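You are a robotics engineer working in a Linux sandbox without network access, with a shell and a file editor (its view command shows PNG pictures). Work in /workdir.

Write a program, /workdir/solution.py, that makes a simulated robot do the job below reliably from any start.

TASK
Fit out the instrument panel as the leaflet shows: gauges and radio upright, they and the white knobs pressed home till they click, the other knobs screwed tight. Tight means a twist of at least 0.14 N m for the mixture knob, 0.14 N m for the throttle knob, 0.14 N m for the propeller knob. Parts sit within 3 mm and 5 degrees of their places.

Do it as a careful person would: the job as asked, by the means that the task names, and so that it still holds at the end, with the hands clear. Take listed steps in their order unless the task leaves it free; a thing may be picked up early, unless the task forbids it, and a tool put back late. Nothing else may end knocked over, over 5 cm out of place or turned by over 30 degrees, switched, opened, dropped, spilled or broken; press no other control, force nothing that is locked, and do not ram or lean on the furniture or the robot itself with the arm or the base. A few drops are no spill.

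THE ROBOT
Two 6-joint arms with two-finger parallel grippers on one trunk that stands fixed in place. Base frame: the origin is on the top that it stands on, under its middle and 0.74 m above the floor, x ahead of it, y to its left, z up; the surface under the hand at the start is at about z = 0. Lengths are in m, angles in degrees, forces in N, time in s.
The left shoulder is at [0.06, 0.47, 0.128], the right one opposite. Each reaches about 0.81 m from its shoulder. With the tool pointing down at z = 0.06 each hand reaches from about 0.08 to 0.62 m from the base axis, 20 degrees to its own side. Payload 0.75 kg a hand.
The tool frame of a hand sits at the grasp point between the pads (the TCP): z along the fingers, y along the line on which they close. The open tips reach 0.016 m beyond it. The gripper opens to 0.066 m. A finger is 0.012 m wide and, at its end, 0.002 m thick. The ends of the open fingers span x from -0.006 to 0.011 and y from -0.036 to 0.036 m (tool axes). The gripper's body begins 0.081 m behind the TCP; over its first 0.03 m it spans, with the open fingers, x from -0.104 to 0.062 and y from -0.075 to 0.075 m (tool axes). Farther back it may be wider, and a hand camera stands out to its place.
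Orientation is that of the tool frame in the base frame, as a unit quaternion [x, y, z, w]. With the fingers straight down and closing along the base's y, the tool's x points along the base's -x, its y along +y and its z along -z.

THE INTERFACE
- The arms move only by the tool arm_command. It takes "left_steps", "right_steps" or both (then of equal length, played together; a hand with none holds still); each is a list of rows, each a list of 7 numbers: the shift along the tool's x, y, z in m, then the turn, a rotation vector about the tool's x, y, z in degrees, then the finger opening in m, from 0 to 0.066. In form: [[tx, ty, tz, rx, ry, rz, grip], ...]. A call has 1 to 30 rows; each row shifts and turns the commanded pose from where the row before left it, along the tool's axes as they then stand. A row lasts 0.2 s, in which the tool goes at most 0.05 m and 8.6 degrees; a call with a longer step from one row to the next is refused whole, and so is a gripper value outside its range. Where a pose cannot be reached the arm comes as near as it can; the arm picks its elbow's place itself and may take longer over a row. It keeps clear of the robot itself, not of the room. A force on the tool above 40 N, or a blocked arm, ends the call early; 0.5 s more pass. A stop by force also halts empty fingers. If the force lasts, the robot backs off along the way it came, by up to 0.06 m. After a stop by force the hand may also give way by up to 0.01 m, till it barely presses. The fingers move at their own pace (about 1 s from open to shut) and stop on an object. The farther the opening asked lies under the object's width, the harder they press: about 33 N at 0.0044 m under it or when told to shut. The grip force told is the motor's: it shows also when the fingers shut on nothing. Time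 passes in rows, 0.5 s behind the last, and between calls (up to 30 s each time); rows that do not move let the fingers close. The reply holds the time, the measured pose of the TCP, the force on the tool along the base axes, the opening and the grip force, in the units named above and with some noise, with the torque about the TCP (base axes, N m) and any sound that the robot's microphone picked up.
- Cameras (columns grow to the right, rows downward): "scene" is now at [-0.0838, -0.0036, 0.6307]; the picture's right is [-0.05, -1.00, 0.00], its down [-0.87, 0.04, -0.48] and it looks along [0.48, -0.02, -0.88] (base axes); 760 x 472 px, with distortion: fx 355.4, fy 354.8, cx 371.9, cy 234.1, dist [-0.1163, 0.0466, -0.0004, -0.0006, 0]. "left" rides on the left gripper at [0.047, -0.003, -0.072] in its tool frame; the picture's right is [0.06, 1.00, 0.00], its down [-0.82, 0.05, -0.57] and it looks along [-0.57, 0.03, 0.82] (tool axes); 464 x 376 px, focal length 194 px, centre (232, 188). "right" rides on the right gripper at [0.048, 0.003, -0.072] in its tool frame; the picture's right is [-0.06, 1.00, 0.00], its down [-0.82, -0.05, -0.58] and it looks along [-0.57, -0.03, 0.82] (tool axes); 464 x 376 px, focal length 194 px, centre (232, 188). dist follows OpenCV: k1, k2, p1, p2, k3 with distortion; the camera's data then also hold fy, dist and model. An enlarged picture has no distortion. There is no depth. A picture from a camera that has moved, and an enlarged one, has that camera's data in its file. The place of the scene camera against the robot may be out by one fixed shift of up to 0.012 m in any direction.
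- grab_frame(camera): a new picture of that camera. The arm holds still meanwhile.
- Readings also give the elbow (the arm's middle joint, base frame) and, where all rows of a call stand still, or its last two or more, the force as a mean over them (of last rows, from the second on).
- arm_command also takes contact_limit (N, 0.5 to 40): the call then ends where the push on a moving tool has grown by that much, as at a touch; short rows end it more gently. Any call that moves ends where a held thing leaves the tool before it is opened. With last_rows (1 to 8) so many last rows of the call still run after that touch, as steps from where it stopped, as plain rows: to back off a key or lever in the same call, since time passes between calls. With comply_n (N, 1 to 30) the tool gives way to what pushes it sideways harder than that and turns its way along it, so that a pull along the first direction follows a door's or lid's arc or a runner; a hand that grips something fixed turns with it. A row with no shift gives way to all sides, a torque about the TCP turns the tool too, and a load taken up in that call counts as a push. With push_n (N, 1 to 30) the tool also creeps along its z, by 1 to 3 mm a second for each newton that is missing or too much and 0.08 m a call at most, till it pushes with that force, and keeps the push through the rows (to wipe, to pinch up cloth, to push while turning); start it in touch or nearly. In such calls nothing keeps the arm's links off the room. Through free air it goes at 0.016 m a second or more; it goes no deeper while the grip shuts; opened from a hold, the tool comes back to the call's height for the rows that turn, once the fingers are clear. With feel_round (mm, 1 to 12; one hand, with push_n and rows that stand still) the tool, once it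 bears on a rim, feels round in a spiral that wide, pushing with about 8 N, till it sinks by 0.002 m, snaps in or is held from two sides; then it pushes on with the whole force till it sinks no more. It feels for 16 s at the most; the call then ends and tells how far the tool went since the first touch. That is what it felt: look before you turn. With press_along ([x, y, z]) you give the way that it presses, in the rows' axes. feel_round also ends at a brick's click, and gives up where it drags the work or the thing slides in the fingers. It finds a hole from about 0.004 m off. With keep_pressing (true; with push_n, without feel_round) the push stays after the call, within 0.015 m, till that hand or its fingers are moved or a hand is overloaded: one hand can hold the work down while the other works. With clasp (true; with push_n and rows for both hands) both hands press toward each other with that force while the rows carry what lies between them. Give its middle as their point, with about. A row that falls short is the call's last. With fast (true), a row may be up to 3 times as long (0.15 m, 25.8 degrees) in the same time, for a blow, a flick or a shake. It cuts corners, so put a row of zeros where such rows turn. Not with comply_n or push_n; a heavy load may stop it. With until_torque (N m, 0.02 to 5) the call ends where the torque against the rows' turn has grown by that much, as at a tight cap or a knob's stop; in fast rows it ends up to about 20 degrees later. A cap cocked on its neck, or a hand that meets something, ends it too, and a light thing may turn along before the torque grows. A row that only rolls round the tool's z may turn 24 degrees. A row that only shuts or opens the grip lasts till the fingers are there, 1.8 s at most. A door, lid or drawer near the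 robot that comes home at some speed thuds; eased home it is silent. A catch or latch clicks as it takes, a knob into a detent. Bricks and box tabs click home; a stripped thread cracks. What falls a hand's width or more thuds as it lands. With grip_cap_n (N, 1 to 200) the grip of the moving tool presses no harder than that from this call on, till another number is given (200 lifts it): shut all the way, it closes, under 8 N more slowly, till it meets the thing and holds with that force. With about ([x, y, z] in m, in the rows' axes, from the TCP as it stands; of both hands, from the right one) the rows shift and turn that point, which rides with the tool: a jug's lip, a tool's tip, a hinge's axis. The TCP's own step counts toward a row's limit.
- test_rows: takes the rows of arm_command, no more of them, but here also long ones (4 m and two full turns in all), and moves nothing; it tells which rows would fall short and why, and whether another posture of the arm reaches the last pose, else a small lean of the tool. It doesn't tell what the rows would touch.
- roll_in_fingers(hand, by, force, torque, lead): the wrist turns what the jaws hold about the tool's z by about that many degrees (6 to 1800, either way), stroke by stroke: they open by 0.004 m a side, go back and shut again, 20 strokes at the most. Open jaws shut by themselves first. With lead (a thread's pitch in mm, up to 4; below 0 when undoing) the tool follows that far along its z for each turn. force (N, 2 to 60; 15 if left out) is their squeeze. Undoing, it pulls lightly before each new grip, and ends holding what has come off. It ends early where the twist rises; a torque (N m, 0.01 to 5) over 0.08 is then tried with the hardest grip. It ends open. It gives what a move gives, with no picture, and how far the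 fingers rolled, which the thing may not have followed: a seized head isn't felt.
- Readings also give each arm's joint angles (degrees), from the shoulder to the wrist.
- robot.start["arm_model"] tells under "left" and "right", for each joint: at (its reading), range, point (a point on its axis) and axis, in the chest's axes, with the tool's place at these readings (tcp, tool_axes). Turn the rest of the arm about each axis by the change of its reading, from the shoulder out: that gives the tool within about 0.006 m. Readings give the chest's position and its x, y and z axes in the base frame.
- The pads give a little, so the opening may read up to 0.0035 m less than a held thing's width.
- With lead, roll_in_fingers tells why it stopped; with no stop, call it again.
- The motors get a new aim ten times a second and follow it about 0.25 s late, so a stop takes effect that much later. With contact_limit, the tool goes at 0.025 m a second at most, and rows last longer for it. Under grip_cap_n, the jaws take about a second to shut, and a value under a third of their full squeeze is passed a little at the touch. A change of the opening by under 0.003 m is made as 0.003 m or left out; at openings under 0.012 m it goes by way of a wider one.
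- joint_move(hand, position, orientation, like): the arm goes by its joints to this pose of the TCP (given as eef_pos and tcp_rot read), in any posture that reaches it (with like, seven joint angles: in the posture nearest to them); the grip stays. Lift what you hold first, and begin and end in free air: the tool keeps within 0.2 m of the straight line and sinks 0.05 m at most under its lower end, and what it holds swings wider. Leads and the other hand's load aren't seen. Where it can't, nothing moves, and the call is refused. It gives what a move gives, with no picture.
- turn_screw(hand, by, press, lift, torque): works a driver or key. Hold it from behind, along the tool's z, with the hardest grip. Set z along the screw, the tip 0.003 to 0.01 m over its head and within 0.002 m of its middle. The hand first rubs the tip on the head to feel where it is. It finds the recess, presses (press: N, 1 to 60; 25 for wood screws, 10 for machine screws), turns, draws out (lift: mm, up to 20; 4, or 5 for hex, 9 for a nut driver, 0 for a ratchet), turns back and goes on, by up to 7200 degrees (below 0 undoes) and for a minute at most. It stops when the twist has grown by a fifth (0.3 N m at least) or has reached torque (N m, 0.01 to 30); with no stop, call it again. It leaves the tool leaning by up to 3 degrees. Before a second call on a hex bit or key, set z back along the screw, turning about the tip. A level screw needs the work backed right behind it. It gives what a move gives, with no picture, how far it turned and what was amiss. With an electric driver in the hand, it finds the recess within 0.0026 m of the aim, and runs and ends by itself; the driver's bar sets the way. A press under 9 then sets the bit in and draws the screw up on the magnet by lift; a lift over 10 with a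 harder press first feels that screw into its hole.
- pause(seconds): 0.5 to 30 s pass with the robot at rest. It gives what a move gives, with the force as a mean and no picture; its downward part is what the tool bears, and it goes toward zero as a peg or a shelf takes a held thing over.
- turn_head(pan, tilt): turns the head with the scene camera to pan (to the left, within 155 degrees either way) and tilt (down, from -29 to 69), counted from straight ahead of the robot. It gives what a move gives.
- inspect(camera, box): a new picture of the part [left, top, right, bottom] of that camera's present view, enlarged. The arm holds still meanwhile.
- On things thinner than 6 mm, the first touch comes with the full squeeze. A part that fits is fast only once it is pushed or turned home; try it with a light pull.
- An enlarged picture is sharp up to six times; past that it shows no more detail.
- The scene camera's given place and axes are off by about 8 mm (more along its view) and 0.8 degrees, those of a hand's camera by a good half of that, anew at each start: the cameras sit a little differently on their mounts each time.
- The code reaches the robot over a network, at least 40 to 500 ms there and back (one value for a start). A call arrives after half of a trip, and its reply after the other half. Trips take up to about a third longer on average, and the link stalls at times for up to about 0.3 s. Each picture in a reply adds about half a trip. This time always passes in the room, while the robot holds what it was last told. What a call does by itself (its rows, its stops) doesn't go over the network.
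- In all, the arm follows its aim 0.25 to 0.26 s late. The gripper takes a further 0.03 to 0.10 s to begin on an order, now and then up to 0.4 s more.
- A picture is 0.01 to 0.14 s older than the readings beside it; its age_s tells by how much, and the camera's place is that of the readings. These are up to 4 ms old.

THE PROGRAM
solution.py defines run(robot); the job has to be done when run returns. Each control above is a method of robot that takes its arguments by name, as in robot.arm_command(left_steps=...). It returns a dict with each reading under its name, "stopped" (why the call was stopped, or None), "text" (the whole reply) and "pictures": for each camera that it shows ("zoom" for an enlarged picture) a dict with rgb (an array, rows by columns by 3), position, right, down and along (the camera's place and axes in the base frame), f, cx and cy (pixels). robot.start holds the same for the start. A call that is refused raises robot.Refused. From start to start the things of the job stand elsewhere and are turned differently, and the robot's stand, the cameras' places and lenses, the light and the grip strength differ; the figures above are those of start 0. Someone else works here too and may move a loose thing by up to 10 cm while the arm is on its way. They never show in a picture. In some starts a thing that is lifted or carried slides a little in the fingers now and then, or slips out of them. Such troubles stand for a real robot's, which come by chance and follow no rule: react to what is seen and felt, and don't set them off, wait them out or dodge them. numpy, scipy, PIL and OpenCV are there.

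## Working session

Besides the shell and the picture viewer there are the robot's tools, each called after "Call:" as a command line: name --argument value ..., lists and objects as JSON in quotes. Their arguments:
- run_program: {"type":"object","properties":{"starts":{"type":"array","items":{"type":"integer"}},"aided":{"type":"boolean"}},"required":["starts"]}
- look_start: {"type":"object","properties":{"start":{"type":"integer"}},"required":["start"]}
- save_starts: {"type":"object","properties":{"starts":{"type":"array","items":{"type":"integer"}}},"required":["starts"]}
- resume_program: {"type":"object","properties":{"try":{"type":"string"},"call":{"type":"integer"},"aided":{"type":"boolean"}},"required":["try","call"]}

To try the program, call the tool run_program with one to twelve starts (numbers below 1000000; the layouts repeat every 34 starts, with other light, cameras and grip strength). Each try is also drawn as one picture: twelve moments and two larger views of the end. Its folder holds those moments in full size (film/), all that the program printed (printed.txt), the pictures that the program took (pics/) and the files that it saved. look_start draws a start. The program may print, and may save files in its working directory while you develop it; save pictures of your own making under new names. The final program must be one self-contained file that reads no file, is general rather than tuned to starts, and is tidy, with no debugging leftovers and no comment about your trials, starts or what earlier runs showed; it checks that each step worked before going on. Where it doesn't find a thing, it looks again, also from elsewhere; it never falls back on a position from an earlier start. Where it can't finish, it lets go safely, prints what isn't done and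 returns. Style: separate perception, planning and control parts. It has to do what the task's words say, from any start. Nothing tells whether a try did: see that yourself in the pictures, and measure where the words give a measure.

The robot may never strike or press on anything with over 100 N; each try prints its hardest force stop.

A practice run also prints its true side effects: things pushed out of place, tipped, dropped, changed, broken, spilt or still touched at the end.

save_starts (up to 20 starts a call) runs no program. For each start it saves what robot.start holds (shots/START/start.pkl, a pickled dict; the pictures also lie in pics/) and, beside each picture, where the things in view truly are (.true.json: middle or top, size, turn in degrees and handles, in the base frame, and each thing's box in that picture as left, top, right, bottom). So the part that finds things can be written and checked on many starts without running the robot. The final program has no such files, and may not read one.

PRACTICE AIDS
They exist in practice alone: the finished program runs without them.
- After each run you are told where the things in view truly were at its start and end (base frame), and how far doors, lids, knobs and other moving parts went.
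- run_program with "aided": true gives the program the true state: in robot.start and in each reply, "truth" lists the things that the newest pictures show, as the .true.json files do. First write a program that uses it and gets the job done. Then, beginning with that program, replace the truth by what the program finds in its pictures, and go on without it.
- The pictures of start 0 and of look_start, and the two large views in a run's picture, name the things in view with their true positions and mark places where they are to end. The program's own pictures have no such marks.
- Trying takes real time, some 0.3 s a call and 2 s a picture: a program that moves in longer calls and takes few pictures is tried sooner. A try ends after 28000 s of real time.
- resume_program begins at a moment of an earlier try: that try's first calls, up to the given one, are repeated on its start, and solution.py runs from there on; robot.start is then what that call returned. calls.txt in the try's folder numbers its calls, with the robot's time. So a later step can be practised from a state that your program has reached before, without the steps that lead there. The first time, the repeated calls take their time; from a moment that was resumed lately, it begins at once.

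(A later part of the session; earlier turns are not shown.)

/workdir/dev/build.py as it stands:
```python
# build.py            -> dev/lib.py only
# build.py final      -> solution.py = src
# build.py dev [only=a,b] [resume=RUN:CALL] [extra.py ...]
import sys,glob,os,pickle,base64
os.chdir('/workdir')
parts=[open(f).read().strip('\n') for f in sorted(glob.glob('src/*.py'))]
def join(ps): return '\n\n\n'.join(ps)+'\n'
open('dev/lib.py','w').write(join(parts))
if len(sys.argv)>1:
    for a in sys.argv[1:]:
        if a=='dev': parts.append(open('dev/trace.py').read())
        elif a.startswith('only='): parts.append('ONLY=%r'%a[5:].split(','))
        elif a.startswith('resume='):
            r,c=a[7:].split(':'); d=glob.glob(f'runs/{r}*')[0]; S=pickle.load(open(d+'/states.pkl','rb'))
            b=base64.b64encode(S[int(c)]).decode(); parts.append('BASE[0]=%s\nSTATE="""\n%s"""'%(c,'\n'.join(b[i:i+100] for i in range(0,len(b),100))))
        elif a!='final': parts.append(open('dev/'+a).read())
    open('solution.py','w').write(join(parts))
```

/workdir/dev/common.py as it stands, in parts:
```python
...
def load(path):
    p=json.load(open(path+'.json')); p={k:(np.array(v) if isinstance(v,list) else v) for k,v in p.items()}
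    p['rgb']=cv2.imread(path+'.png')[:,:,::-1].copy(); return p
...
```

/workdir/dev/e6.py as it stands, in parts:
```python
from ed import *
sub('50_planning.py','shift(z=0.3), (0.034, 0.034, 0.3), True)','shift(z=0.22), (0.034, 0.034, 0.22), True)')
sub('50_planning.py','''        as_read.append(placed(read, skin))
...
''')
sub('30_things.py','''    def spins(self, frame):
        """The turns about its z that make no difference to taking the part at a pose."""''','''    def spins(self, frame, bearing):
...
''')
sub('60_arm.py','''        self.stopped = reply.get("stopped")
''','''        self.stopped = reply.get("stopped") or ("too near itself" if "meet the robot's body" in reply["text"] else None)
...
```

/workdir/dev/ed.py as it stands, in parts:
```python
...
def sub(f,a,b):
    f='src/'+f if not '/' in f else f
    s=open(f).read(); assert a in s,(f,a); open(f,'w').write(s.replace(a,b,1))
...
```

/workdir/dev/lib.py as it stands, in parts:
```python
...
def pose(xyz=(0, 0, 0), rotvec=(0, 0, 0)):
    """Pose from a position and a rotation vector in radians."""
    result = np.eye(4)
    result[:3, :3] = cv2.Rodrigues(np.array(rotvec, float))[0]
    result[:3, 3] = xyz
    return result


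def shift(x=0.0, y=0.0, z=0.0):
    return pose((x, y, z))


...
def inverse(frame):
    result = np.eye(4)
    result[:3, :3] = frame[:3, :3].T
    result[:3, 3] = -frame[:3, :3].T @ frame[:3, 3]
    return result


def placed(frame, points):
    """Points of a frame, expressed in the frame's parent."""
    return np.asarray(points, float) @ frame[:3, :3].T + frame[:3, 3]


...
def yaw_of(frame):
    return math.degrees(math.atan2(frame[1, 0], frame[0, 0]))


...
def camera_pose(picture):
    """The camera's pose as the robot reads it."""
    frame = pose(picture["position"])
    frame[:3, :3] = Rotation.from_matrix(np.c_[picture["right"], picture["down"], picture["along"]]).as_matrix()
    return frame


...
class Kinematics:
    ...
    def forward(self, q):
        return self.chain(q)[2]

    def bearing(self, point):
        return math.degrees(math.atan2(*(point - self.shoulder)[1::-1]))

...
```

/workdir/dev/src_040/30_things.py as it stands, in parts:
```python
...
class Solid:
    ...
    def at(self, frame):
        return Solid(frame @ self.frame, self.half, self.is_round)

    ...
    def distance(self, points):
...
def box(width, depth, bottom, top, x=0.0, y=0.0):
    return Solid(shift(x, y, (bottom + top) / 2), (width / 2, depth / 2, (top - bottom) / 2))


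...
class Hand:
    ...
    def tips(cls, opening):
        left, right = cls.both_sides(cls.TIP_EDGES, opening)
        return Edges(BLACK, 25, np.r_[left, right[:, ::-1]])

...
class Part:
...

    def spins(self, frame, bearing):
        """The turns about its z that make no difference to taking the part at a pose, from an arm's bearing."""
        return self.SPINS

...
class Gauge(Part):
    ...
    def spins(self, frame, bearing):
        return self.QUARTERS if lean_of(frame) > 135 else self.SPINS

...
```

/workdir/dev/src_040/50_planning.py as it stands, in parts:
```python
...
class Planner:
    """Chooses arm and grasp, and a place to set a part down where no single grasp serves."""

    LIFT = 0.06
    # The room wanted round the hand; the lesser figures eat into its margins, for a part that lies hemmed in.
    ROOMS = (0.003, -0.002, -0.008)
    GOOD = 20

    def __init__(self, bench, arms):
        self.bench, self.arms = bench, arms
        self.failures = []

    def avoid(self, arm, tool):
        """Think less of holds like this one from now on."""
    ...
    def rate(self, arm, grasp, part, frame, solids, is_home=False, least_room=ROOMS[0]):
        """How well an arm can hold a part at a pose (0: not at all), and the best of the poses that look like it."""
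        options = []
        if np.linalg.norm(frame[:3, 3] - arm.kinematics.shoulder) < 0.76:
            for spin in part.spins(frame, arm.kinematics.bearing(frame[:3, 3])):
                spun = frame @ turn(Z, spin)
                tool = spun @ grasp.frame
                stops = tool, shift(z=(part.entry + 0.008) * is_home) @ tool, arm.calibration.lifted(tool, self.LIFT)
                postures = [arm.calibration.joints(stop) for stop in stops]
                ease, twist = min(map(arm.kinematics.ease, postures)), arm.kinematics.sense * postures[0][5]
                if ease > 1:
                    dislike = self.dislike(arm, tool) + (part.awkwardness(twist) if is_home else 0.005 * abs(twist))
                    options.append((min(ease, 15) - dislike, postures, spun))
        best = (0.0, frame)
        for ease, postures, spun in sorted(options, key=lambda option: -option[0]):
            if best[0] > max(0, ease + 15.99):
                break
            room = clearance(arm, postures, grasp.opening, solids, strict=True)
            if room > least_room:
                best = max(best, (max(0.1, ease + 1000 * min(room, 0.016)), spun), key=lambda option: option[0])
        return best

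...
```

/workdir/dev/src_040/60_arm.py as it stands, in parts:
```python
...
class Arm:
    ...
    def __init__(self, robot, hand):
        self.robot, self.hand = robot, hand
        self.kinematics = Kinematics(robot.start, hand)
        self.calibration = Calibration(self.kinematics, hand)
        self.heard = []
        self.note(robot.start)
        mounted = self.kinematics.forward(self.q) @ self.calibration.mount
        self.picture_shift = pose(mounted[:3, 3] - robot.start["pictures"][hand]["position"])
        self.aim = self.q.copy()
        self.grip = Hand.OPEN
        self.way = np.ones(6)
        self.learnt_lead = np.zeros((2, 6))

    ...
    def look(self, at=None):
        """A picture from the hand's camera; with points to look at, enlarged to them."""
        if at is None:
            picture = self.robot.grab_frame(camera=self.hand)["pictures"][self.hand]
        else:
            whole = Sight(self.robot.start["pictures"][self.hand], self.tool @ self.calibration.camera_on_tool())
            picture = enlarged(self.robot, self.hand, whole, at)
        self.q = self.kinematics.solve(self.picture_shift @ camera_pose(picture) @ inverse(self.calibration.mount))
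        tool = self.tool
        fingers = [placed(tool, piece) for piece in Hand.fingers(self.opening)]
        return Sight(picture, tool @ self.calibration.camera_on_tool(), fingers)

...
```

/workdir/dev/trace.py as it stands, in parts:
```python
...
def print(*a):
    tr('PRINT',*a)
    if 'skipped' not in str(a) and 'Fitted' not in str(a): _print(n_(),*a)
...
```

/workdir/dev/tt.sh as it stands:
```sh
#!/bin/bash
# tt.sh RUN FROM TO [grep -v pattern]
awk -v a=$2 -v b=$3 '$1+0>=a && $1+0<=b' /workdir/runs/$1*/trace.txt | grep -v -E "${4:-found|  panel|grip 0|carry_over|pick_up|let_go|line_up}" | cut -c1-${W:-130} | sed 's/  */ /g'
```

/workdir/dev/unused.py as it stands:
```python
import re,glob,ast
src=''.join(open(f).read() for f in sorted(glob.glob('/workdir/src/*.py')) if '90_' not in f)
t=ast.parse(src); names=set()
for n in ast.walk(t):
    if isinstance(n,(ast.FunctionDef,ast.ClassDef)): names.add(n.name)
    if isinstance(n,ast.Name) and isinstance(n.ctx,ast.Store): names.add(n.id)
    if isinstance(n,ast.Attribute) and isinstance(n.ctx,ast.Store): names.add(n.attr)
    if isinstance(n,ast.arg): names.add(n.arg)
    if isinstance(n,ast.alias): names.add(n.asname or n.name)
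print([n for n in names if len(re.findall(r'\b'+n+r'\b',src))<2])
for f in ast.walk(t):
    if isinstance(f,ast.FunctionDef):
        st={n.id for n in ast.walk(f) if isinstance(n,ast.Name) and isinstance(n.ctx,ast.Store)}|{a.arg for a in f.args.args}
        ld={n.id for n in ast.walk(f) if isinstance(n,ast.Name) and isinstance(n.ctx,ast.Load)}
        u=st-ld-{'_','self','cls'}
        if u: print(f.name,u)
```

```bash
cd /workdir/dev; cp -r ../src src_041; cat ed.py; cat > e7.py <<'E'
from ed import *
sub('60_arm.py','''        mounted = self.kinematics.forward(self.q) @ self.calibration.mount
        self.picture_shift = pose(mounted[:3, 3] - robot.start["pictures"][hand]["position"])
''','''        # A picture's given place may lie steps of 5 mm ahead of the mount; the rest of its miss is the readings' bias.
        mounted, given = self.kinematics.forward(self.q) @ self.calibration.mount, robot.start["pictures"][hand]
        ahead = shift(z=0.005 * round(placed(inverse(mounted), given["position"])[2] / 0.005))
        self.given_mount = self.calibration.mount @ ahead
        self.picture_shift = pose((mounted @ ahead)[:3, 3] - given["position"])
''')
sub('60_arm.py','camera_pose(picture) @ inverse(self.calibration.mount))','camera_pose(picture) @ inverse(self.given_mount))')
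sub('30_things.py','''    def spins(self, frame, bearing):
        """The turns about its z that make no difference to taking the part at a pose, from an arm's bearing."""''','''    def spins(self, frame, bearing, hemmed_in):
        """The turns about its z that make no difference to taking the part at a pose, from an arm's bearing."""''')
sub('30_things.py','''    def spins(self, frame, bearing):
        return self.QUARTERS''','''    def spins(self, frame, bearing, hemmed_in):
        return self.QUARTERS''')
sub('30_things.py','''    def spins(self, frame, bearing):
        return np.add(self.SPINS, bearing - yaw_of(frame))''','''    def spins(self, frame, bearing, hemmed_in):
        return np.add(range(0, 360, 5) if hemmed_in else self.SPINS, bearing - yaw_of(frame))''')
sub('50_planning.py','ROOMS = (0.003, -0.002, -0.008)','ROOMS = (0.003, 0.001, -0.002, -0.008)')
sub('50_planning.py','part.spins(frame, arm.kinematics.bearing(frame[:3, 3])):','part.spins(frame, arm.kinematics.bearing(frame[:3, 3]), least_room < self.ROOMS[0]):')
E
python3 e7.py; python3 build.py; grep -n "spins(" ../src/*.py; cat t_near2.py; cat > t_moves.py <<'E'
from rl import *
out=[]
for d in sorted(glob.glob('/workdir/runs/0[234]*')):
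  if not os.path.exists(d+'/log.pkl'): continue
  L=pickle.load(open(d+'/log.pkl','rb')); last={}; tips={}
  P=None
  S=pickle.load(open(d+'/states.pkl','rb')) if os.path.exists(d+'/states.pkl') else {}
  if not S: continue
  try: P=pickle.loads(S[min(S)])['panel']
  except Exception: continue
  for i,(n,k,r) in enumerate(L):
    for h in('left','right'):
        if h+'_eef_pos' in r: tips[h]=np.array(r[h+'_eef_pos'])
    for t in r.get('truth') or []:
        nm=t['name']
        if nm in('radio knob','leaflet'): continue
        c=np.array(t['centre'])
        if nm in last:
            c0,near,j=last[nm]
            if not near and 0.015<np.linalg.norm(c-c0)<0.12 and abs(c[2]-c0[2])<0.002 and c[2]<0.03 and i-j<60:
                out.append((os.path.basename(d),i,nm,c0,c,round(1e3*box(0.33,0.235,-1,1).at(P).distance(c)),round(1e3*np.linalg.norm(c-c0))))
        last[nm]=(c,min(np.linalg.norm(p-c) for p in tips.values())<0.06,i)
for o in sorted(out,key=lambda o:o[5])[:25]: print(*o)
print(len(out))
E
python3 t_moves.py
```

```text
import os
os.chdir('/workdir')
def sub(f,a,b):
    f='src/'+f if not '/' in f else f
    s=open(f).read(); assert a in s,(f,a); open(f,'w').write(s.replace(a,b,1))
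def cut(f,a,b,new):
    f='src/'+f if not '/' in f else f
    s=open(f).read(); i=s.index(a); j=s.index(b,i) if b else len(s); open(f,'w').write(s[:i]+new+s[j:])
../src/30_things.py:210:    def spins(self, frame, bearing, hemmed_in):
../src/30_things.py:285:    def spins(self, frame, bearing, hemmed_in):
../src/30_things.py:384:    def spins(self, frame, bearing, hemmed_in):
../src/50_planning.py:189:            for spin in part.spins(frame, arm.kinematics.bearing(frame[:3, 3]), least_room < self.ROOMS[0]):
from t_plan import *
rng=np.random.default_rng(0)
for s,name in((9,'tuning'),(9,'volume'),(31,'propeller'),(27,'throttle'),(20,'tuning'),(20,'volume')):
    out=[]
    for k in range(12):
        arms,B=world(s); p=[p for p in B.parts if p.name.startswith(name)][0]
        if p.frame is None or min(np.linalg.norm((p.frame[:3,3]-a.kinematics.shoulder)[:2]) for a in arms)>0.145: break
        off=rng.normal(0,(.007,.0065)); res=rng.normal(0,(.0047,.0025))
        for a in arms: a.calibration.errors[6:8]=off-res; a.calibration.errors[:6]=rng.normal(0,1.2,6)
        B.place_robot(arms); B.panel.frame=shift(*off)@B.panel.frame
        for q in B.parts:
            if q.frame is not None: q.frame=shift(*off)@q.frame
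        for q in B.parts[:B.parts.index(p)]: q.frame=B.panel.frame@q.home
        leg=Planner(B,arms).next_leg(p); out.append('NONE' if leg is None else '%d(%d)'%(leg.grasp.tilt,leg.merit))
    print(s,name,*out,flush=True)
034_start117 255 heading gauge [0.119 0.075 0.021] [0.134 0.127 0.021] 39 54
040_start145 99 altitude gauge [ 0.472 -0.057  0.02 ] [ 0.455 -0.125  0.02 ] 44 70
023_start26 144 altitude gauge [0.422 0.175 0.02 ] [0.445 0.154 0.02 ] 46 31
031_start67 73 horizon gauge [0.097 0.146 0.023] [0.114 0.122 0.023] 48 29
034_start112 74 horizon gauge [ 0.121 -0.025  0.023] [0.119 0.03  0.023] 51 55
025_start19 78 radio module [ 0.12  -0.117  0.023] [ 0.121 -0.089  0.023] 52 28
031_start88 86 altitude gauge [0.17  0.072 0.02 ] [0.232 0.065 0.02 ] 52 62
025_start19 79 radio module [ 0.121 -0.089  0.023] [ 0.121 -0.058  0.023] 53 31
023_start26 145 altitude gauge [0.445 0.154 0.02 ] [0.468 0.134 0.02 ] 54 30
031_start61 373 climb gauge [0.108 0.06  0.015] [0.154 0.079 0.015] 56 50
029_start55 85 horizon gauge [0.147 0.18  0.023] [0.102 0.164 0.023] 58 48
029_start42 135 altitude gauge [ 0.484 -0.003  0.02 ] [ 0.464 -0.068  0.02 ] 60 68
031_start67 71 horizon gauge [0.065 0.192 0.023] [0.094 0.151 0.023] 68 50
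030_start9 308 altitude gauge [0.465 0.007 0.02 ] [0.459 0.038 0.02 ] 70 32
024_start19 69 altitude gauge [ 0.467 -0.054  0.02 ] [ 0.48  -0.084  0.02 ] 72 33
030_start9 307 altitude gauge [ 0.473 -0.044  0.02 ] [0.465 0.007 0.02 ] 75 52
030_start4 137 horizon gauge [0.223 0.311 0.023] [0.269 0.29  0.023] 81 51
035_start125 92 horizon gauge [0.118 0.229 0.023] [0.085 0.183 0.023] 83 57
034_start121 86 horizon gauge [0.481 0.102 0.023] [0.463 0.091 0.023] 95 21
030_start20 505 climb gauge [ 0.071 -0.189  0.025] [ 0.069 -0.205  0.025] 102 16
035_start125 93 horizon gauge [0.085 0.183 0.023] [0.067 0.159 0.023] 102 30
034_start110 309 climb gauge [0.237 0.186 0.015] [0.285 0.218 0.015] 104 58
034_start121 85 horizon gauge [0.531 0.132 0.023] [0.481 0.102 0.023] 115 58
034_start110 310 climb gauge [0.285 0.218 0.015] [0.304 0.23  0.015] 117 22
026_start6 242 climb gauge [0.242 0.278 0.015] [0.185 0.289 0.015] 122 58
45
```

```bash
cd /workdir/dev; python3 t_plan.py 12 18; python3 build.py dev; awk 'length>120' ../src/[0-8]*.py
```

```text
12 airs:l0(27) hori:l0(27) alti:l-12(25) turn:l0(27) head:l-12(25) clim:l0(27) radi:r48(24)r-12(24) volu:r0(28)l0(27) tuni:l0(11) mixt:r0(31) prop:r0(31) thro:r0(31) 12
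18 airs:l12(22) hori:l35(19) alti:r-12(23) turn:l-12(25) head:r0(26) clim:l0(30)l0(30)r-24(23) radi:r0(30)r40(22)r0(26) volu:r0(27) tuni:r0(27) mixt:r0(22) prop:r0(31) thro:r0(30) 34
```

Call:
run_program --starts '[148,154,151,46,80,114,8]' --aided true

```text
start 148: the program ran to its end; ended at 1045 s after 700 calls; force stops 1, the hardest at 40 N; side effects: none; picture: runs/043_start148/film.png
truly, at the start (base frame, m): airspeed gauge middle [0.338, 0.393, 0.017], turned -141.0 degrees; horizon gauge middle [0.268, 0.29, 0.023], turned 113.0 degrees; altitude gauge middle [0.25, 0.505, 0.02], turned -65.0 degrees; turn gauge middle [0.161, 0.323, 0.018], turned 175.0 degrees; heading gauge middle [0.063, 0.104, 0.021], turned -96.0 degrees; climb gauge middle [0.528, 0.393, 0.015], turned -160.0 degrees; radio module middle [0.403, -0.233, 0.016], turned -128.0 degrees; radio knob middle [0.429, 0.013, 0.007], turned 100.0 degrees; radio knob middle [0.136, -0.22, 0.007], turned 105.0 degrees; mixture knob middle [0.198, -0.363, 0.01], turned -165.0 degrees; throttle knob middle [0.12, -0.279, 0.01], turned 55.0 degrees; propeller knob middle [0.302, -0.194, 0.01], turned -49.0 degrees; leaflet middle [0.653, 0.025, 0.133], turned -84.0 degrees
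truly, at the end (base frame, m): airspeed gauge middle [0.366, 0.168, 0.047], turned -90.0 degrees; horizon gauge middle [0.366, 0.092, 0.041], turned -90.0 degrees; altitude gauge middle [0.366, 0.016, 0.044], turned -90.0 degrees; turn gauge middle [0.288, 0.168, 0.045], turned -90.0 degrees; heading gauge middle [0.288, 0.092, 0.042], turned -90.0 degrees; climb gauge middle [0.288, 0.016, 0.048], turned -90.0 degrees; radio module middle [0.212, 0.092, 0.049], turned -90.0 degrees; radio knob middle [0.212, 0.052, 0.07], turned -87.0 degrees; radio knob middle [0.212, 0.132, 0.07], turned -109.0 degrees; mixture knob middle [0.224, -0.072, 0.084], turned -46.0 degrees; throttle knob middle [0.364, -0.072, 0.084], turned 126.0 degrees; propeller knob middle [0.294, -0.072, 0.084], turned 51.0 degrees
83 Trouble: the horizon gauge is not where the hand expects it
186 Trouble: the left arm was stopped on its way
310 Trouble: the fingers do not hold the radio
438 Trouble: the tuning knob is not where the hand expects it

start 154: the program ran to its end; ended at 1106 s after 693 calls; force stops 2, the hardest at 47 N; side effects: none; picture: runs/043_start154/film.png
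truly, at the start (base frame, m): airspeed gauge middle [0.407, 0.073, 0.017], turned 55.0 degrees; horizon gauge middle [0.266, 0.184, 0.023], turned 93.0 degrees; altitude gauge middle [0.315, 0.076, 0.02], turned -26.0 degrees; turn gauge middle [0.43, 0.196, 0.018], turned 157.0 degrees; heading gauge middle [0.17, 0.071, 0.021], turned -7.0 degrees; climb gauge middle [0.325, 0.281, 0.015], turned 99.0 degrees; radio module middle [0.069, -0.153, 0.016], turned 89.0 degrees; radio knob middle [0.488, -0.299, 0.007], turned -82.0 degrees; radio knob middle [0.338, -0.56, 0.007], turned -28.0 degrees; mixture knob middle [0.224, -0.472, 0.01], turned 72.0 degrees; throttle knob middle [0.106, -0.268, 0.01], turned 176.0 degrees; propeller knob middle [0.372, -0.462, 0.01], turned 16.0 degrees
truly, at the end (base frame, m): airspeed gauge middle [0.366, -0.032, 0.047], turned -90.0 degrees; horizon gauge middle [0.366, -0.108, 0.041], turned -90.0 degrees; altitude gauge middle [0.366, -0.184, 0.044], turned -91.0 degrees; turn gauge middle [0.288, -0.032, 0.045], turned -90.0 degrees; heading gauge middle [0.288, -0.108, 0.042], turned -90.0 degrees; climb gauge middle [0.288, -0.184, 0.048], turned -90.0 degrees; radio module middle [0.212, -0.108, 0.049], turned -90.0 degrees; radio knob middle [0.212, -0.148, 0.07], turned 19.0 degrees; radio knob middle [0.212, -0.068, 0.07], turned 148.0 degrees; mixture knob middle [0.224, -0.272, 0.084], turned -148.0 degrees; throttle knob middle [0.364, -0.272, 0.084], turned 126.0 degrees; propeller knob middle [0.294, -0.272, 0.084], turned 132.0 degrees

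start 151: the program ran to its end; ended at 1175 s after 801 calls; force stops 9, the hardest at 40 N; side effects: none; picture: runs/043_start151/film.png
truly, at the start (base frame, m): airspeed gauge middle [0.288, 0.379, 0.017], turned -84.0 degrees; horizon gauge middle [0.074, 0.255, 0.023], turned -72.0 degrees; altitude gauge middle [0.194, 0.34, 0.02], turned -91.0 degrees; turn gauge middle [0.437, 0.283, 0.018], turned 66.0 degrees; heading gauge middle [0.439, 0.403, 0.021], turned 11.0 degrees; climb gauge middle [0.319, 0.275, 0.015], turned -33.0 degrees; radio module middle [0.398, -0.212, 0.016], turned -36.0 degrees; radio knob middle [0.219, -0.225, 0.007], turned -42.0 degrees; radio knob middle [0.157, -0.362, 0.007], turned -120.0 degrees; mixture knob middle [0.458, 0.043, 0.01], turned 16.0 degrees; throttle knob middle [0.154, -0.293, 0.01], turned 98.0 degrees; propeller knob middle [0.065, -0.122, 0.01], turned 89.0 degrees; leaflet middle [0.646, -0.038, 0.133], turned -86.0 degrees; magnifying glass middle [0.69, 0.58, 0.009], turned -78.0 degrees
truly, at the end (base frame, m): airspeed gauge middle [0.366, 0.168, 0.047], turned -90.0 degrees; horizon gauge middle [0.366, 0.092, 0.041], turned -90.0 degrees; altitude gauge middle [0.366, 0.016, 0.044], turned -90.0 degrees; turn gauge middle [0.288, 0.168, 0.045], turned -90.0 degrees; heading gauge middle [0.288, 0.092, 0.042], turned -90.0 degrees; climb gauge middle [0.288, 0.016, 0.048], turned -90.0 degrees; radio module middle [0.212, 0.092, 0.049], turned -90.0 degrees; radio knob middle [0.212, 0.132, 0.07], turned 98.0 degrees; radio knob middle [0.212, 0.052, 0.07], turned 131.0 degrees; mixture knob middle [0.224, -0.072, 0.084], turned 164.0 degrees; throttle knob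 middle [0.364, -0.072, 0.084], turned 178.0 degrees; propeller knob middle [0.294, -0.072, 0.084], turned 149.0 degrees
183 Trouble: the turn gauge has swung in the fingers
500 Trouble: the tuning knob has swung in the fingers
611 Trouble: the hand was stopped while it turned the mixture knob

start 46: the program ran to its end; ended at 1277 s after 737 calls; force stops 1, the hardest at 40 N; side effects: none; picture: runs/043_start46/film.png
truly, at the start (base frame, m): airspeed gauge middle [0.338, 0.393, 0.017], turned -141.0 degrees; horizon gauge middle [0.268, 0.29, 0.023], turned 113.0 degrees; altitude gauge middle [0.25, 0.505, 0.02], turned -65.0 degrees; turn gauge middle [0.161, 0.323, 0.018], turned 175.0 degrees; heading gauge middle [0.063, 0.104, 0.021], turned -96.0 degrees; climb gauge middle [0.528, 0.393, 0.015], turned -160.0 degrees; radio module middle [0.403, -0.233, 0.016], turned -128.0 degrees; radio knob middle [0.429, 0.013, 0.007], turned 100.0 degrees; radio knob middle [0.136, -0.22, 0.007], turned 105.0 degrees; mixture knob middle [0.198, -0.363, 0.01], turned -165.0 degrees; throttle knob middle [0.12, -0.279, 0.01], turned 55.0 degrees; propeller knob middle [0.302, -0.194, 0.01], turned -49.0 degrees; leaflet middle [0.653, 0.025, 0.133], turned -84.0 degrees
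truly, at the end (base frame, m): airspeed gauge middle [0.366, 0.168, 0.047], turned -90.0 degrees; horizon gauge middle [0.366, 0.092, 0.041], turned -90.0 degrees; altitude gauge middle [0.366, 0.016, 0.044], turned -90.0 degrees; turn gauge middle [0.288, 0.168, 0.045], turned -90.0 degrees; heading gauge middle [0.288, 0.092, 0.042], turned -90.0 degrees; climb gauge middle [0.288, 0.016, 0.048], turned -90.0 degrees; radio module middle [0.212, 0.092, 0.049], turned -90.0 degrees; radio knob middle [0.212, 0.052, 0.07], turned -47.0 degrees; radio knob middle [0.212, 0.132, 0.07], turned -139.0 degrees; mixture knob middle [0.224, -0.072, 0.084], turned -55.0 degrees; throttle knob middle [0.364, -0.072, 0.084], turned 122.0 degrees; propeller knob middle [0.294, -0.072, 0.084], turned 46.0 degrees
222 Trouble: the heading gauge is not where the hand expects it
467 Trouble: the tuning knob is not where the hand expects it

start 80: the program ran to its end; ended at 853 s after 656 calls; force stops 0; side effects: none; picture: runs/043_start80/film.png
truly, at the start (base frame, m): airspeed gauge middle [0.338, 0.393, 0.017], turned -141.0 degrees; horizon gauge middle [0.268, 0.29, 0.023], turned 113.0 degrees; altitude gauge middle [0.25, 0.505, 0.02], turned -65.0 degrees; turn gauge middle [0.161, 0.323, 0.018], turned 175.0 degrees; heading gauge middle [0.063, 0.104, 0.021], turned -96.0 degrees; climb gauge middle [0.528, 0.393, 0.015], turned -160.0 degrees; radio module middle [0.403, -0.233, 0.016], turned -128.0 degrees; radio knob middle [0.429, 0.013, 0.007], turned 100.0 degrees; radio knob middle [0.136, -0.22, 0.007], turned 105.0 degrees; mixture knob middle [0.198, -0.363, 0.01], turned -165.0 degrees; throttle knob middle [0.12, -0.279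, 0.01], turned 55.0 degrees; propeller knob middle [0.302, -0.194, 0.01], turned -49.0 degrees; leaflet middle [0.653, 0.025, 0.133], turned -84.0 degrees
truly, at the end (base frame, m): airspeed gauge middle [0.366, 0.168, 0.047], turned -90.0 degrees; horizon gauge middle [0.366, 0.092, 0.041], turned -90.0 degrees; altitude gauge middle [0.366, 0.016, 0.044], turned -89.0 degrees; turn gauge middle [0.288, 0.168, 0.045], turned -90.0 degrees; heading gauge middle [0.288, 0.092, 0.042], turned -90.0 degrees; climb gauge middle [0.288, 0.016, 0.048], turned -90.0 degrees; radio module middle [0.212, 0.092, 0.049], turned -90.0 degrees; radio knob middle [0.212, 0.052, 0.07], turned -58.0 degrees; radio knob middle [0.212, 0.132, 0.07], turned -137.0 degrees; mixture knob middle [0.224, -0.072, 0.084], turned -47.0 degrees; throttle knob middle [0.364, -0.072, 0.084], turned 121.0 degrees; propeller knob middle [0.294, -0.072, 0.084], turned 50.0 degrees

start 114: the program ran to its end; ended at 952 s after 624 calls; force stops 0; side effects: none; picture: runs/043_start114/film.png
truly, at the start (base frame, m): airspeed gauge middle [0.338, 0.393, 0.017], turned -141.0 degrees; horizon gauge middle [0.268, 0.29, 0.023], turned 113.0 degrees; altitude gauge middle [0.25, 0.505, 0.02], turned -65.0 degrees; turn gauge middle [0.161, 0.323, 0.018], turned 175.0 degrees; heading gauge middle [0.063, 0.104, 0.021], turned -96.0 degrees; climb gauge middle [0.528, 0.393, 0.015], turned -160.0 degrees; radio module middle [0.403, -0.233, 0.016], turned -128.0 degrees; radio knob middle [0.429, 0.013, 0.007], turned 100.0 degrees; radio knob middle [0.136, -0.22, 0.007], turned 105.0 degrees; mixture knob middle [0.198, -0.363, 0.01], turned -165.0 degrees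; throttle knob middle [0.12, -0.279, 0.01], turned 55.0 degrees; propeller knob middle [0.302, -0.194, 0.01], turned -49.0 degrees; leaflet middle [0.653, 0.025, 0.133], turned -84.0 degrees
truly, at the end (base frame, m): airspeed gauge middle [0.366, 0.168, 0.047], turned -90.0 degrees; horizon gauge middle [0.366, 0.092, 0.041], turned -90.0 degrees; altitude gauge middle [0.366, 0.016, 0.044], turned -90.0 degrees; turn gauge middle [0.288, 0.168, 0.045], turned -90.0 degrees; heading gauge middle [0.288, 0.092, 0.042], turned -90.0 degrees; climb gauge middle [0.288, 0.016, 0.048], turned -90.0 degrees; radio module middle [0.212, 0.092, 0.049], turned -90.0 degrees; radio knob middle [0.212, 0.052, 0.07], turned -58.0 degrees; radio knob middle [0.212, 0.132, 0.07], turned 39.0 degrees; mixture knob middle [0.224, -0.072, 0.084], turned -48.0 degrees; throttle knob middle [0.364, -0.072, 0.084], turned 123.0 degrees; propeller knob middle [0.294, -0.072, 0.084], turned 42.0 degrees

start 8: the program ran to its end; ended at 1004 s after 659 calls; force stops 3, the hardest at 40 N; side effects: none; picture: runs/043_start8/film.png
truly, at the start (base frame, m): airspeed gauge middle [0.136, 0.018, 0.017], turned 143.0 degrees; horizon gauge middle [0.475, 0.296, 0.023], turned 179.0 degrees; altitude gauge middle [0.458, 0.063, 0.02], turned 174.0 degrees; turn gauge middle [0.367, 0.193, 0.018], turned -26.0 degrees; heading gauge middle [0.14, 0.338, 0.021], turned 124.0 degrees; climb gauge middle [0.237, 0.186, 0.015], turned 13.0 degrees; radio module middle [0.406, -0.438, 0.016], turned 53.0 degrees; radio knob middle [0.322, -0.38, 0.007], turned 106.0 degrees; radio knob middle [0.449, -0.281, 0.007], turned -158.0 degrees; mixture knob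 middle [0.028, -0.149, 0.01], turned -83.0 degrees; throttle knob middle [0.248, -0.272, 0.01], turned -166.0 degrees; propeller knob middle [0.383, -0.257, 0.01], turned -136.0 degrees; magnifying glass middle [0.69, 0.48, 0.009], turned -78.0 degrees; leaflet middle [0.632, -0.059, 0.133], turned -92.0 degrees
truly, at the end (base frame, m): airspeed gauge middle [0.366, 0.068, 0.047], turned -90.0 degrees; horizon gauge middle [0.366, -0.008, 0.041], turned -90.0 degrees; altitude gauge middle [0.366, -0.084, 0.044], turned -90.0 degrees; turn gauge middle [0.288, 0.068, 0.045], turned -90.0 degrees; heading gauge middle [0.288, -0.008, 0.042], turned -90.0 degrees; climb gauge middle [0.288, -0.084, 0.048], turned -90.0 degrees; radio module middle [0.212, -0.008, 0.049], turned -90.0 degrees; radio knob middle [0.212, 0.032, 0.07], turned -109.0 degrees; radio knob middle [0.212, -0.048, 0.07], turned -21.0 degrees; mixture knob middle [0.224, -0.172, 0.084], turned 3.0 degrees; throttle knob middle [0.364, -0.172, 0.084], turned 64.0 degrees; propeller knob middle [0.294, -0.172, 0.084], turned -81.0 degrees
83 Trouble: the horizon gauge is not where the hand expects it
```

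```bash
cd /workdir/dev; grep -h calibrated ../runs/043_start{154,8}/trace.txt; grep -h '!.*stopped' ../runs/043_start151/trace.txt | grep -v torque | cut -c1-110;  W=150 ./tt.sh 043_start151 585 625 'found|  panel'; echo; W=150 ./tt.sh 043_start148 415 450 'found|  panel'; echo;  W=150 ./tt.sh 043_start46 445 480 'found|  panel'
```

```text
  17 calibrated left [ 0.4  0.2 -0.2 -1.7  0.7 -2.8] [ 1.9  4.2 -0.6  3.3 -1.6  5.8 -1.1 -1.4] [-0.  -0.1 -0.1] res 0.3
  28 calibrated right [-0.1  0.  -0.5  1.  -0.9  3. ] [ -2.2   3.   -1.9   1.6   5.2  -4.4   3.3 -11. ] [-0.1 -0.2 -0.2] res 0.3
  17 calibrated left [-0.3 -0.2 -0.2  1.8 -0.6  0.7] [ 1.8 -1.2 -1.1 -1.3  5.3 -1.9  2.6  1.8] [-0.2 -0.2 -0.2] res 0.2
  28 calibrated right [-0.7  0.9  0.2  1.7 -0.  -1.2] [  1.5  -4.6  -0.3   0.3 -16.6  -1.1   2.3 -10.9] [-0.1 -0.4  0.2] res 0.3
 124       ! None stopped in row 3 (left hand): it sank and bears again, or is held from two sides
 143       ! snap stopped in row 1 (left hand): the force on the tool passed its limit at 40 N 
 420       ! None stopped in row 3 (left hand): it sank and bears again, or is held from two sides
 486       ! None stopped in row 3 (right hand): the force on the tool passed its limit at 40 N 
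 579       ! None stopped in row 2 (left hand): the force on the tool passed its limit at 40 N 
 596       ! None stopped in row 3 (left hand): the force on the tool passed its limit at 40 N 
 597       ! None stopped in row 3 (left hand): the force on the tool passed its limit at 40 N 
 598       ! None stopped in row 2 (left hand): the force on the tool passed its limit at 40 N 
 599       ! None stopped in row 3 (left hand): the force on the tool passed its limit at 40 N 
 600       ! None stopped in row 3 (left hand): the force on the tool passed its limit at 40 N 
 605       ! None stopped in row 4 (left hand): the force on the tool passed its limit at 40 N 
 587 settle [-0.7 0.5 2.1 -0.1 -0.1 -0.1]
 588 measure mixture knob 9.4/9.5 (223 -69 107.2 y17 l1.4) moved [0.1 0.1 -0.5 -1.1 1.0 -0.0]
 592 settle [0.7 0.8 -0.3 -1.1 1.0 -0.0]
 593 measure mixture knob 9.5/9.5 (225 -69 105.2 y17 l2.0) moved [-0.3 0.2 -0.5 -0.5 0.3 0.0]
 593 thread_catches
 595 twist 160 -> 159.3 {'until_torque': 0.15} (225 -70 103.9 y124 l1.1)
 596 ! None stopped in row 3 (left hand): the force on the tool passed its limit at 40 N 
 597 ! None stopped in row 3 (left hand): the force on the tool passed its limit at 40 N 
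 598 ! None stopped in row 2 (left hand): the force on the tool passed its limit at 40 N 
 599 ! None stopped in row 3 (left hand): the force on the tool passed its limit at 40 N 
 600 ! None stopped in row 3 (left hand): the force on the tool passed its limit at 40 N 
 601 measure mixture knob 8.4/9.3 (225 -71 99.4 y124 l1.7) moved [0.3 -0.9 -0.1 0.9 0.8 -0.0]
 601 over home [0.7 -0.9 5.5 -1.9 0.4 107.0]
 601 tighten
 602 grip 0.0387 -> 0.0386
 603 twist -160 -> -159.2 {} (225 -70 101.4 y82 l0.7)
 603 settle [0.5 0.2 2.9 -0.7 -0.3 -0.0]
 604 grip 0 -> 0.0267
 605 ! None stopped in row 4 (left hand): the force on the tool passed its limit at 40 N 
 605 twist 160 -> -98.2 {'until_torque': 0.12} (224 -70 97.0 y21 l0.2)
 605 give_up
 606 grip 0.0417 -> 0.0416
 608 grip 0.0417 -> 0.0416
 609 check_seat
 611 measure mixture knob 11.6/12.0 (224 -70 99.7 y-91 l0.1) moved [-0.4 -0.1 5.9 -0.1 -0.0 -0.0]
 611 seat [-0.4 -0.1 5.9 -0.1 -0.0 -0.0]
 611 PRINT Trouble: the hand was stopped while it turned the mixture knob
 611 LEG mixture knob right tilt 0 w 0.0277 merit 31 (224 -70 99.9 y68 l0.1) -> (224 -70 94.0 y158 l0.0) home
 611 return_to_knob
 612 travel left (270 500 300.0 y0 l0.0) [0.6 1.1 -2.4 0.3 0.2 0.4]
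 613 travel right (224 -70 158.5 y158 l0.0) [4.4 2.9 5.3 0.6 -0.4 -0.2]
 613 check_seat
 615 measure mixture knob 11.4/12.0 (225 -70 99.6 y-91 l0.4) moved [1.3 -0.8 5.3 0.1 0.4 -0.0]
 615 seat [1.3 -0.8 5.3 0.1 0.4 -0.0]
 616 tighten
 618 grip 0.0387 -> 0.0383
 619 twist -160 -> -159.2 {} (225 -68 96.3 y-131 l0.5)
 620 settle [0.5 -0.6 -0.1 -1.2 -0.1 0.4]
 621 grip 0 -> 0.0274
 622 twist 160 -> 159.8 {'until_torque': 0.12} (224 -70 99.3 y-90 l1.4)
 623 grip 0.0387 -> 0.0393
 624 twist -160 -> -159.1 {} (225 -69 99.3 y-131 l1.3)
 624 settle [0.7 0.7 0.5 -1.3 -0.0 -0.0]
 625 grip 0 -> 0.0274

 415 travel right (418 -49 166.2 y150 l20.0) [1.0 -1.3 -0.4 -0.3 -0.1 -0.5]
 417 travel right (270 -500 300.0 y0 l0.0) [-0.7 -0.2 -0.2 -0.1 0.4 -0.1]
 418 travel left (457 72 166.2 y60 l20.0) [-2.9 -1.5 0.2 0.1 0.2 -0.6]
 419 LEG tuning knob left tilt 0 w 0.0191 merit 11 (434 12 14.2 y-6 l0.0) -> (216 51 77.0 y-160 l0.0) home
 419 pick_up
 420 travel left (434 12 78.7 y-6 l3.6) [-1.8 -1.3 1.4 0.3 0.0 0.1]
 421 measure tuning knob 10.9/12.0 (433 12 13.9 y-6 l0.0) moved [-1.1 -0.6 -0.4 -0.0 0.0 0.0]
 423 measure tuning knob 7.8/12.0 (433 12 13.6 y-6 l0.0) moved [0.1 0.0 -0.3 -0.0 -0.0 -0.0]
 427 settle [1.0 0.4 -0.5 0.2 0.2 0.2]
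 428 grip 0 -> 0.0174
 429 measure tuning knob 5.6/9.1 (437 11 9.4 y-5 l7.3) moved [3.9 0.2 -1.3 0.9 7.3 -0.0]
 429 give_up
 430 put_aside
 433 travel left (479 80 68.4 y167 l0.3) [0.4 1.8 1.3 -0.1 0.1 0.4]
 435 let_go
 436 grip 0.0331 -> 0.0333
 438 PRINT Trouble: the tuning knob is not where the hand expects it
 438 look_round
 440 travel left (484 110 206.2 y90 l20.0) [-0.3 2.4 -0.8 0.2 0.1 -0.1]
 441 LEG tuning knob left tilt 0 w 0.0191 merit 23 (481 80 14.1 y-163 l0.0) -> (216 51 77.0 y-160 l0.0) home
 441 pick_up
 443 travel left (481 80 78.6 y-163 l0.0) [0.1 0.3 0.5 0.1 0.1 -0.0]
 444 measure tuning knob 11.8/12.0 (481 81 13.9 y-163 l0.0) moved [0.5 0.1 -0.2 -0.0 -0.0 0.0]
 446 measure tuning knob 11.2/12.0 (482 81 13.6 y-163 l0.0) moved [0.2 0.4 -0.3 0.0 -0.0 -0.0]
 447 settle [-0.1 -0.5 1.4 -0.3 -0.3 -0.2]
 448 grip 0 -> 0.0175
 449 measure tuning knob 8.1/8.6 (481 81 13.3 y-163 l0.1) moved [-0.2 -0.5 1.8 -0.2 -0.2 -0.0]

 452 search_panel
 453 sweep
 454 travel right (409 -45 166.2 y150 l20.0) [-0.9 4.0 -2.3 0.3 -0.8 0.2]
 456 travel right (270 -500 300.0 y0 l0.0) [-1.1 -0.1 -0.1 -0.1 0.6 -0.6]
 457 travel left (450 76 166.2 y60 l20.0) [1.8 -0.7 -3.4 0.4 0.3 -0.2]
 458 LEG tuning knob left tilt 0 w 0.0191 merit 11 (426 17 14.3 y-6 l0.0) -> (209 57 77.0 y20 l0.0) home
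 458 pick_up
 459 travel left (426 17 78.8 y-6 l3.6) [-0.6 2.1 -1.2 0.3 0.3 -0.2]
 460 measure tuning knob 10.4/12.0 (426 16 14.1 y-6 l0.0) moved [-0.1 -0.8 -0.1 0.0 0.0 -0.0]
 462 measure tuning knob 6.3/12.0 (426 16 13.5 y-6 l0.0) moved [-0.2 0.2 -0.6 0.0 -0.0 -0.0]
 462 give_up
 464 grip 0.0331 -> 0.033
 466 grip 0.0331 -> 0.033
 467 PRINT Trouble: the tuning knob is not where the hand expects it
 467 look_round
 468 travel left (270 500 300.0 y0 l0.0) [1.8 -0.3 -1.5 -0.4 -0.8 -0.2]
 469 travel right (401 -2 206.2 y-150 l20.0) [-0.5 1.6 -1.2 -0.1 -0.4 0.2]
 470 LEG tuning knob left tilt 0 w 0.0191 merit 11 (426 16 14.2 y-176 l0.0) -> (209 57 77.0 y20 l0.0) home
 470 pick_up
 471 travel right (270 -500 300.0 y0 l0.0) [0.4 1.9 -3.1 0.1 0.4 -0.7]
 472 travel left (426 16 78.7 y-176 l3.7) [-1.4 2.6 -1.5 0.3 0.8 0.1]
 473 measure tuning knob 12.0/12.0 (426 16 13.6 y-176 l0.0) moved [0.1 -0.3 -0.6 -0.0 -0.0 -0.0]
 475 measure tuning knob 11.3/12.0 (426 16 13.5 y-176 l0.1) moved [-0.0 0.2 -0.1 0.0 -0.0 0.0]
 479 settle [2.3 2.1 -3.3 0.6 -0.6 -0.1]
```

```bash
cd /workdir/dev; python3 build.py final; awk 'length>120' ../solution.py | head; python3 unused.py; cp ../solution.py final_d.py; cp -r ../src src_043
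```

```text
[]
border {'sight', 'frame'}
righted {'frame'}
spins {'hemmed_in', 'bearing', 'frame'}
features_in {'sight', 'frame'}
stands_out_over {'solid'}
spins {'hemmed_in', 'bearing'}
grasps {'frame'}
```

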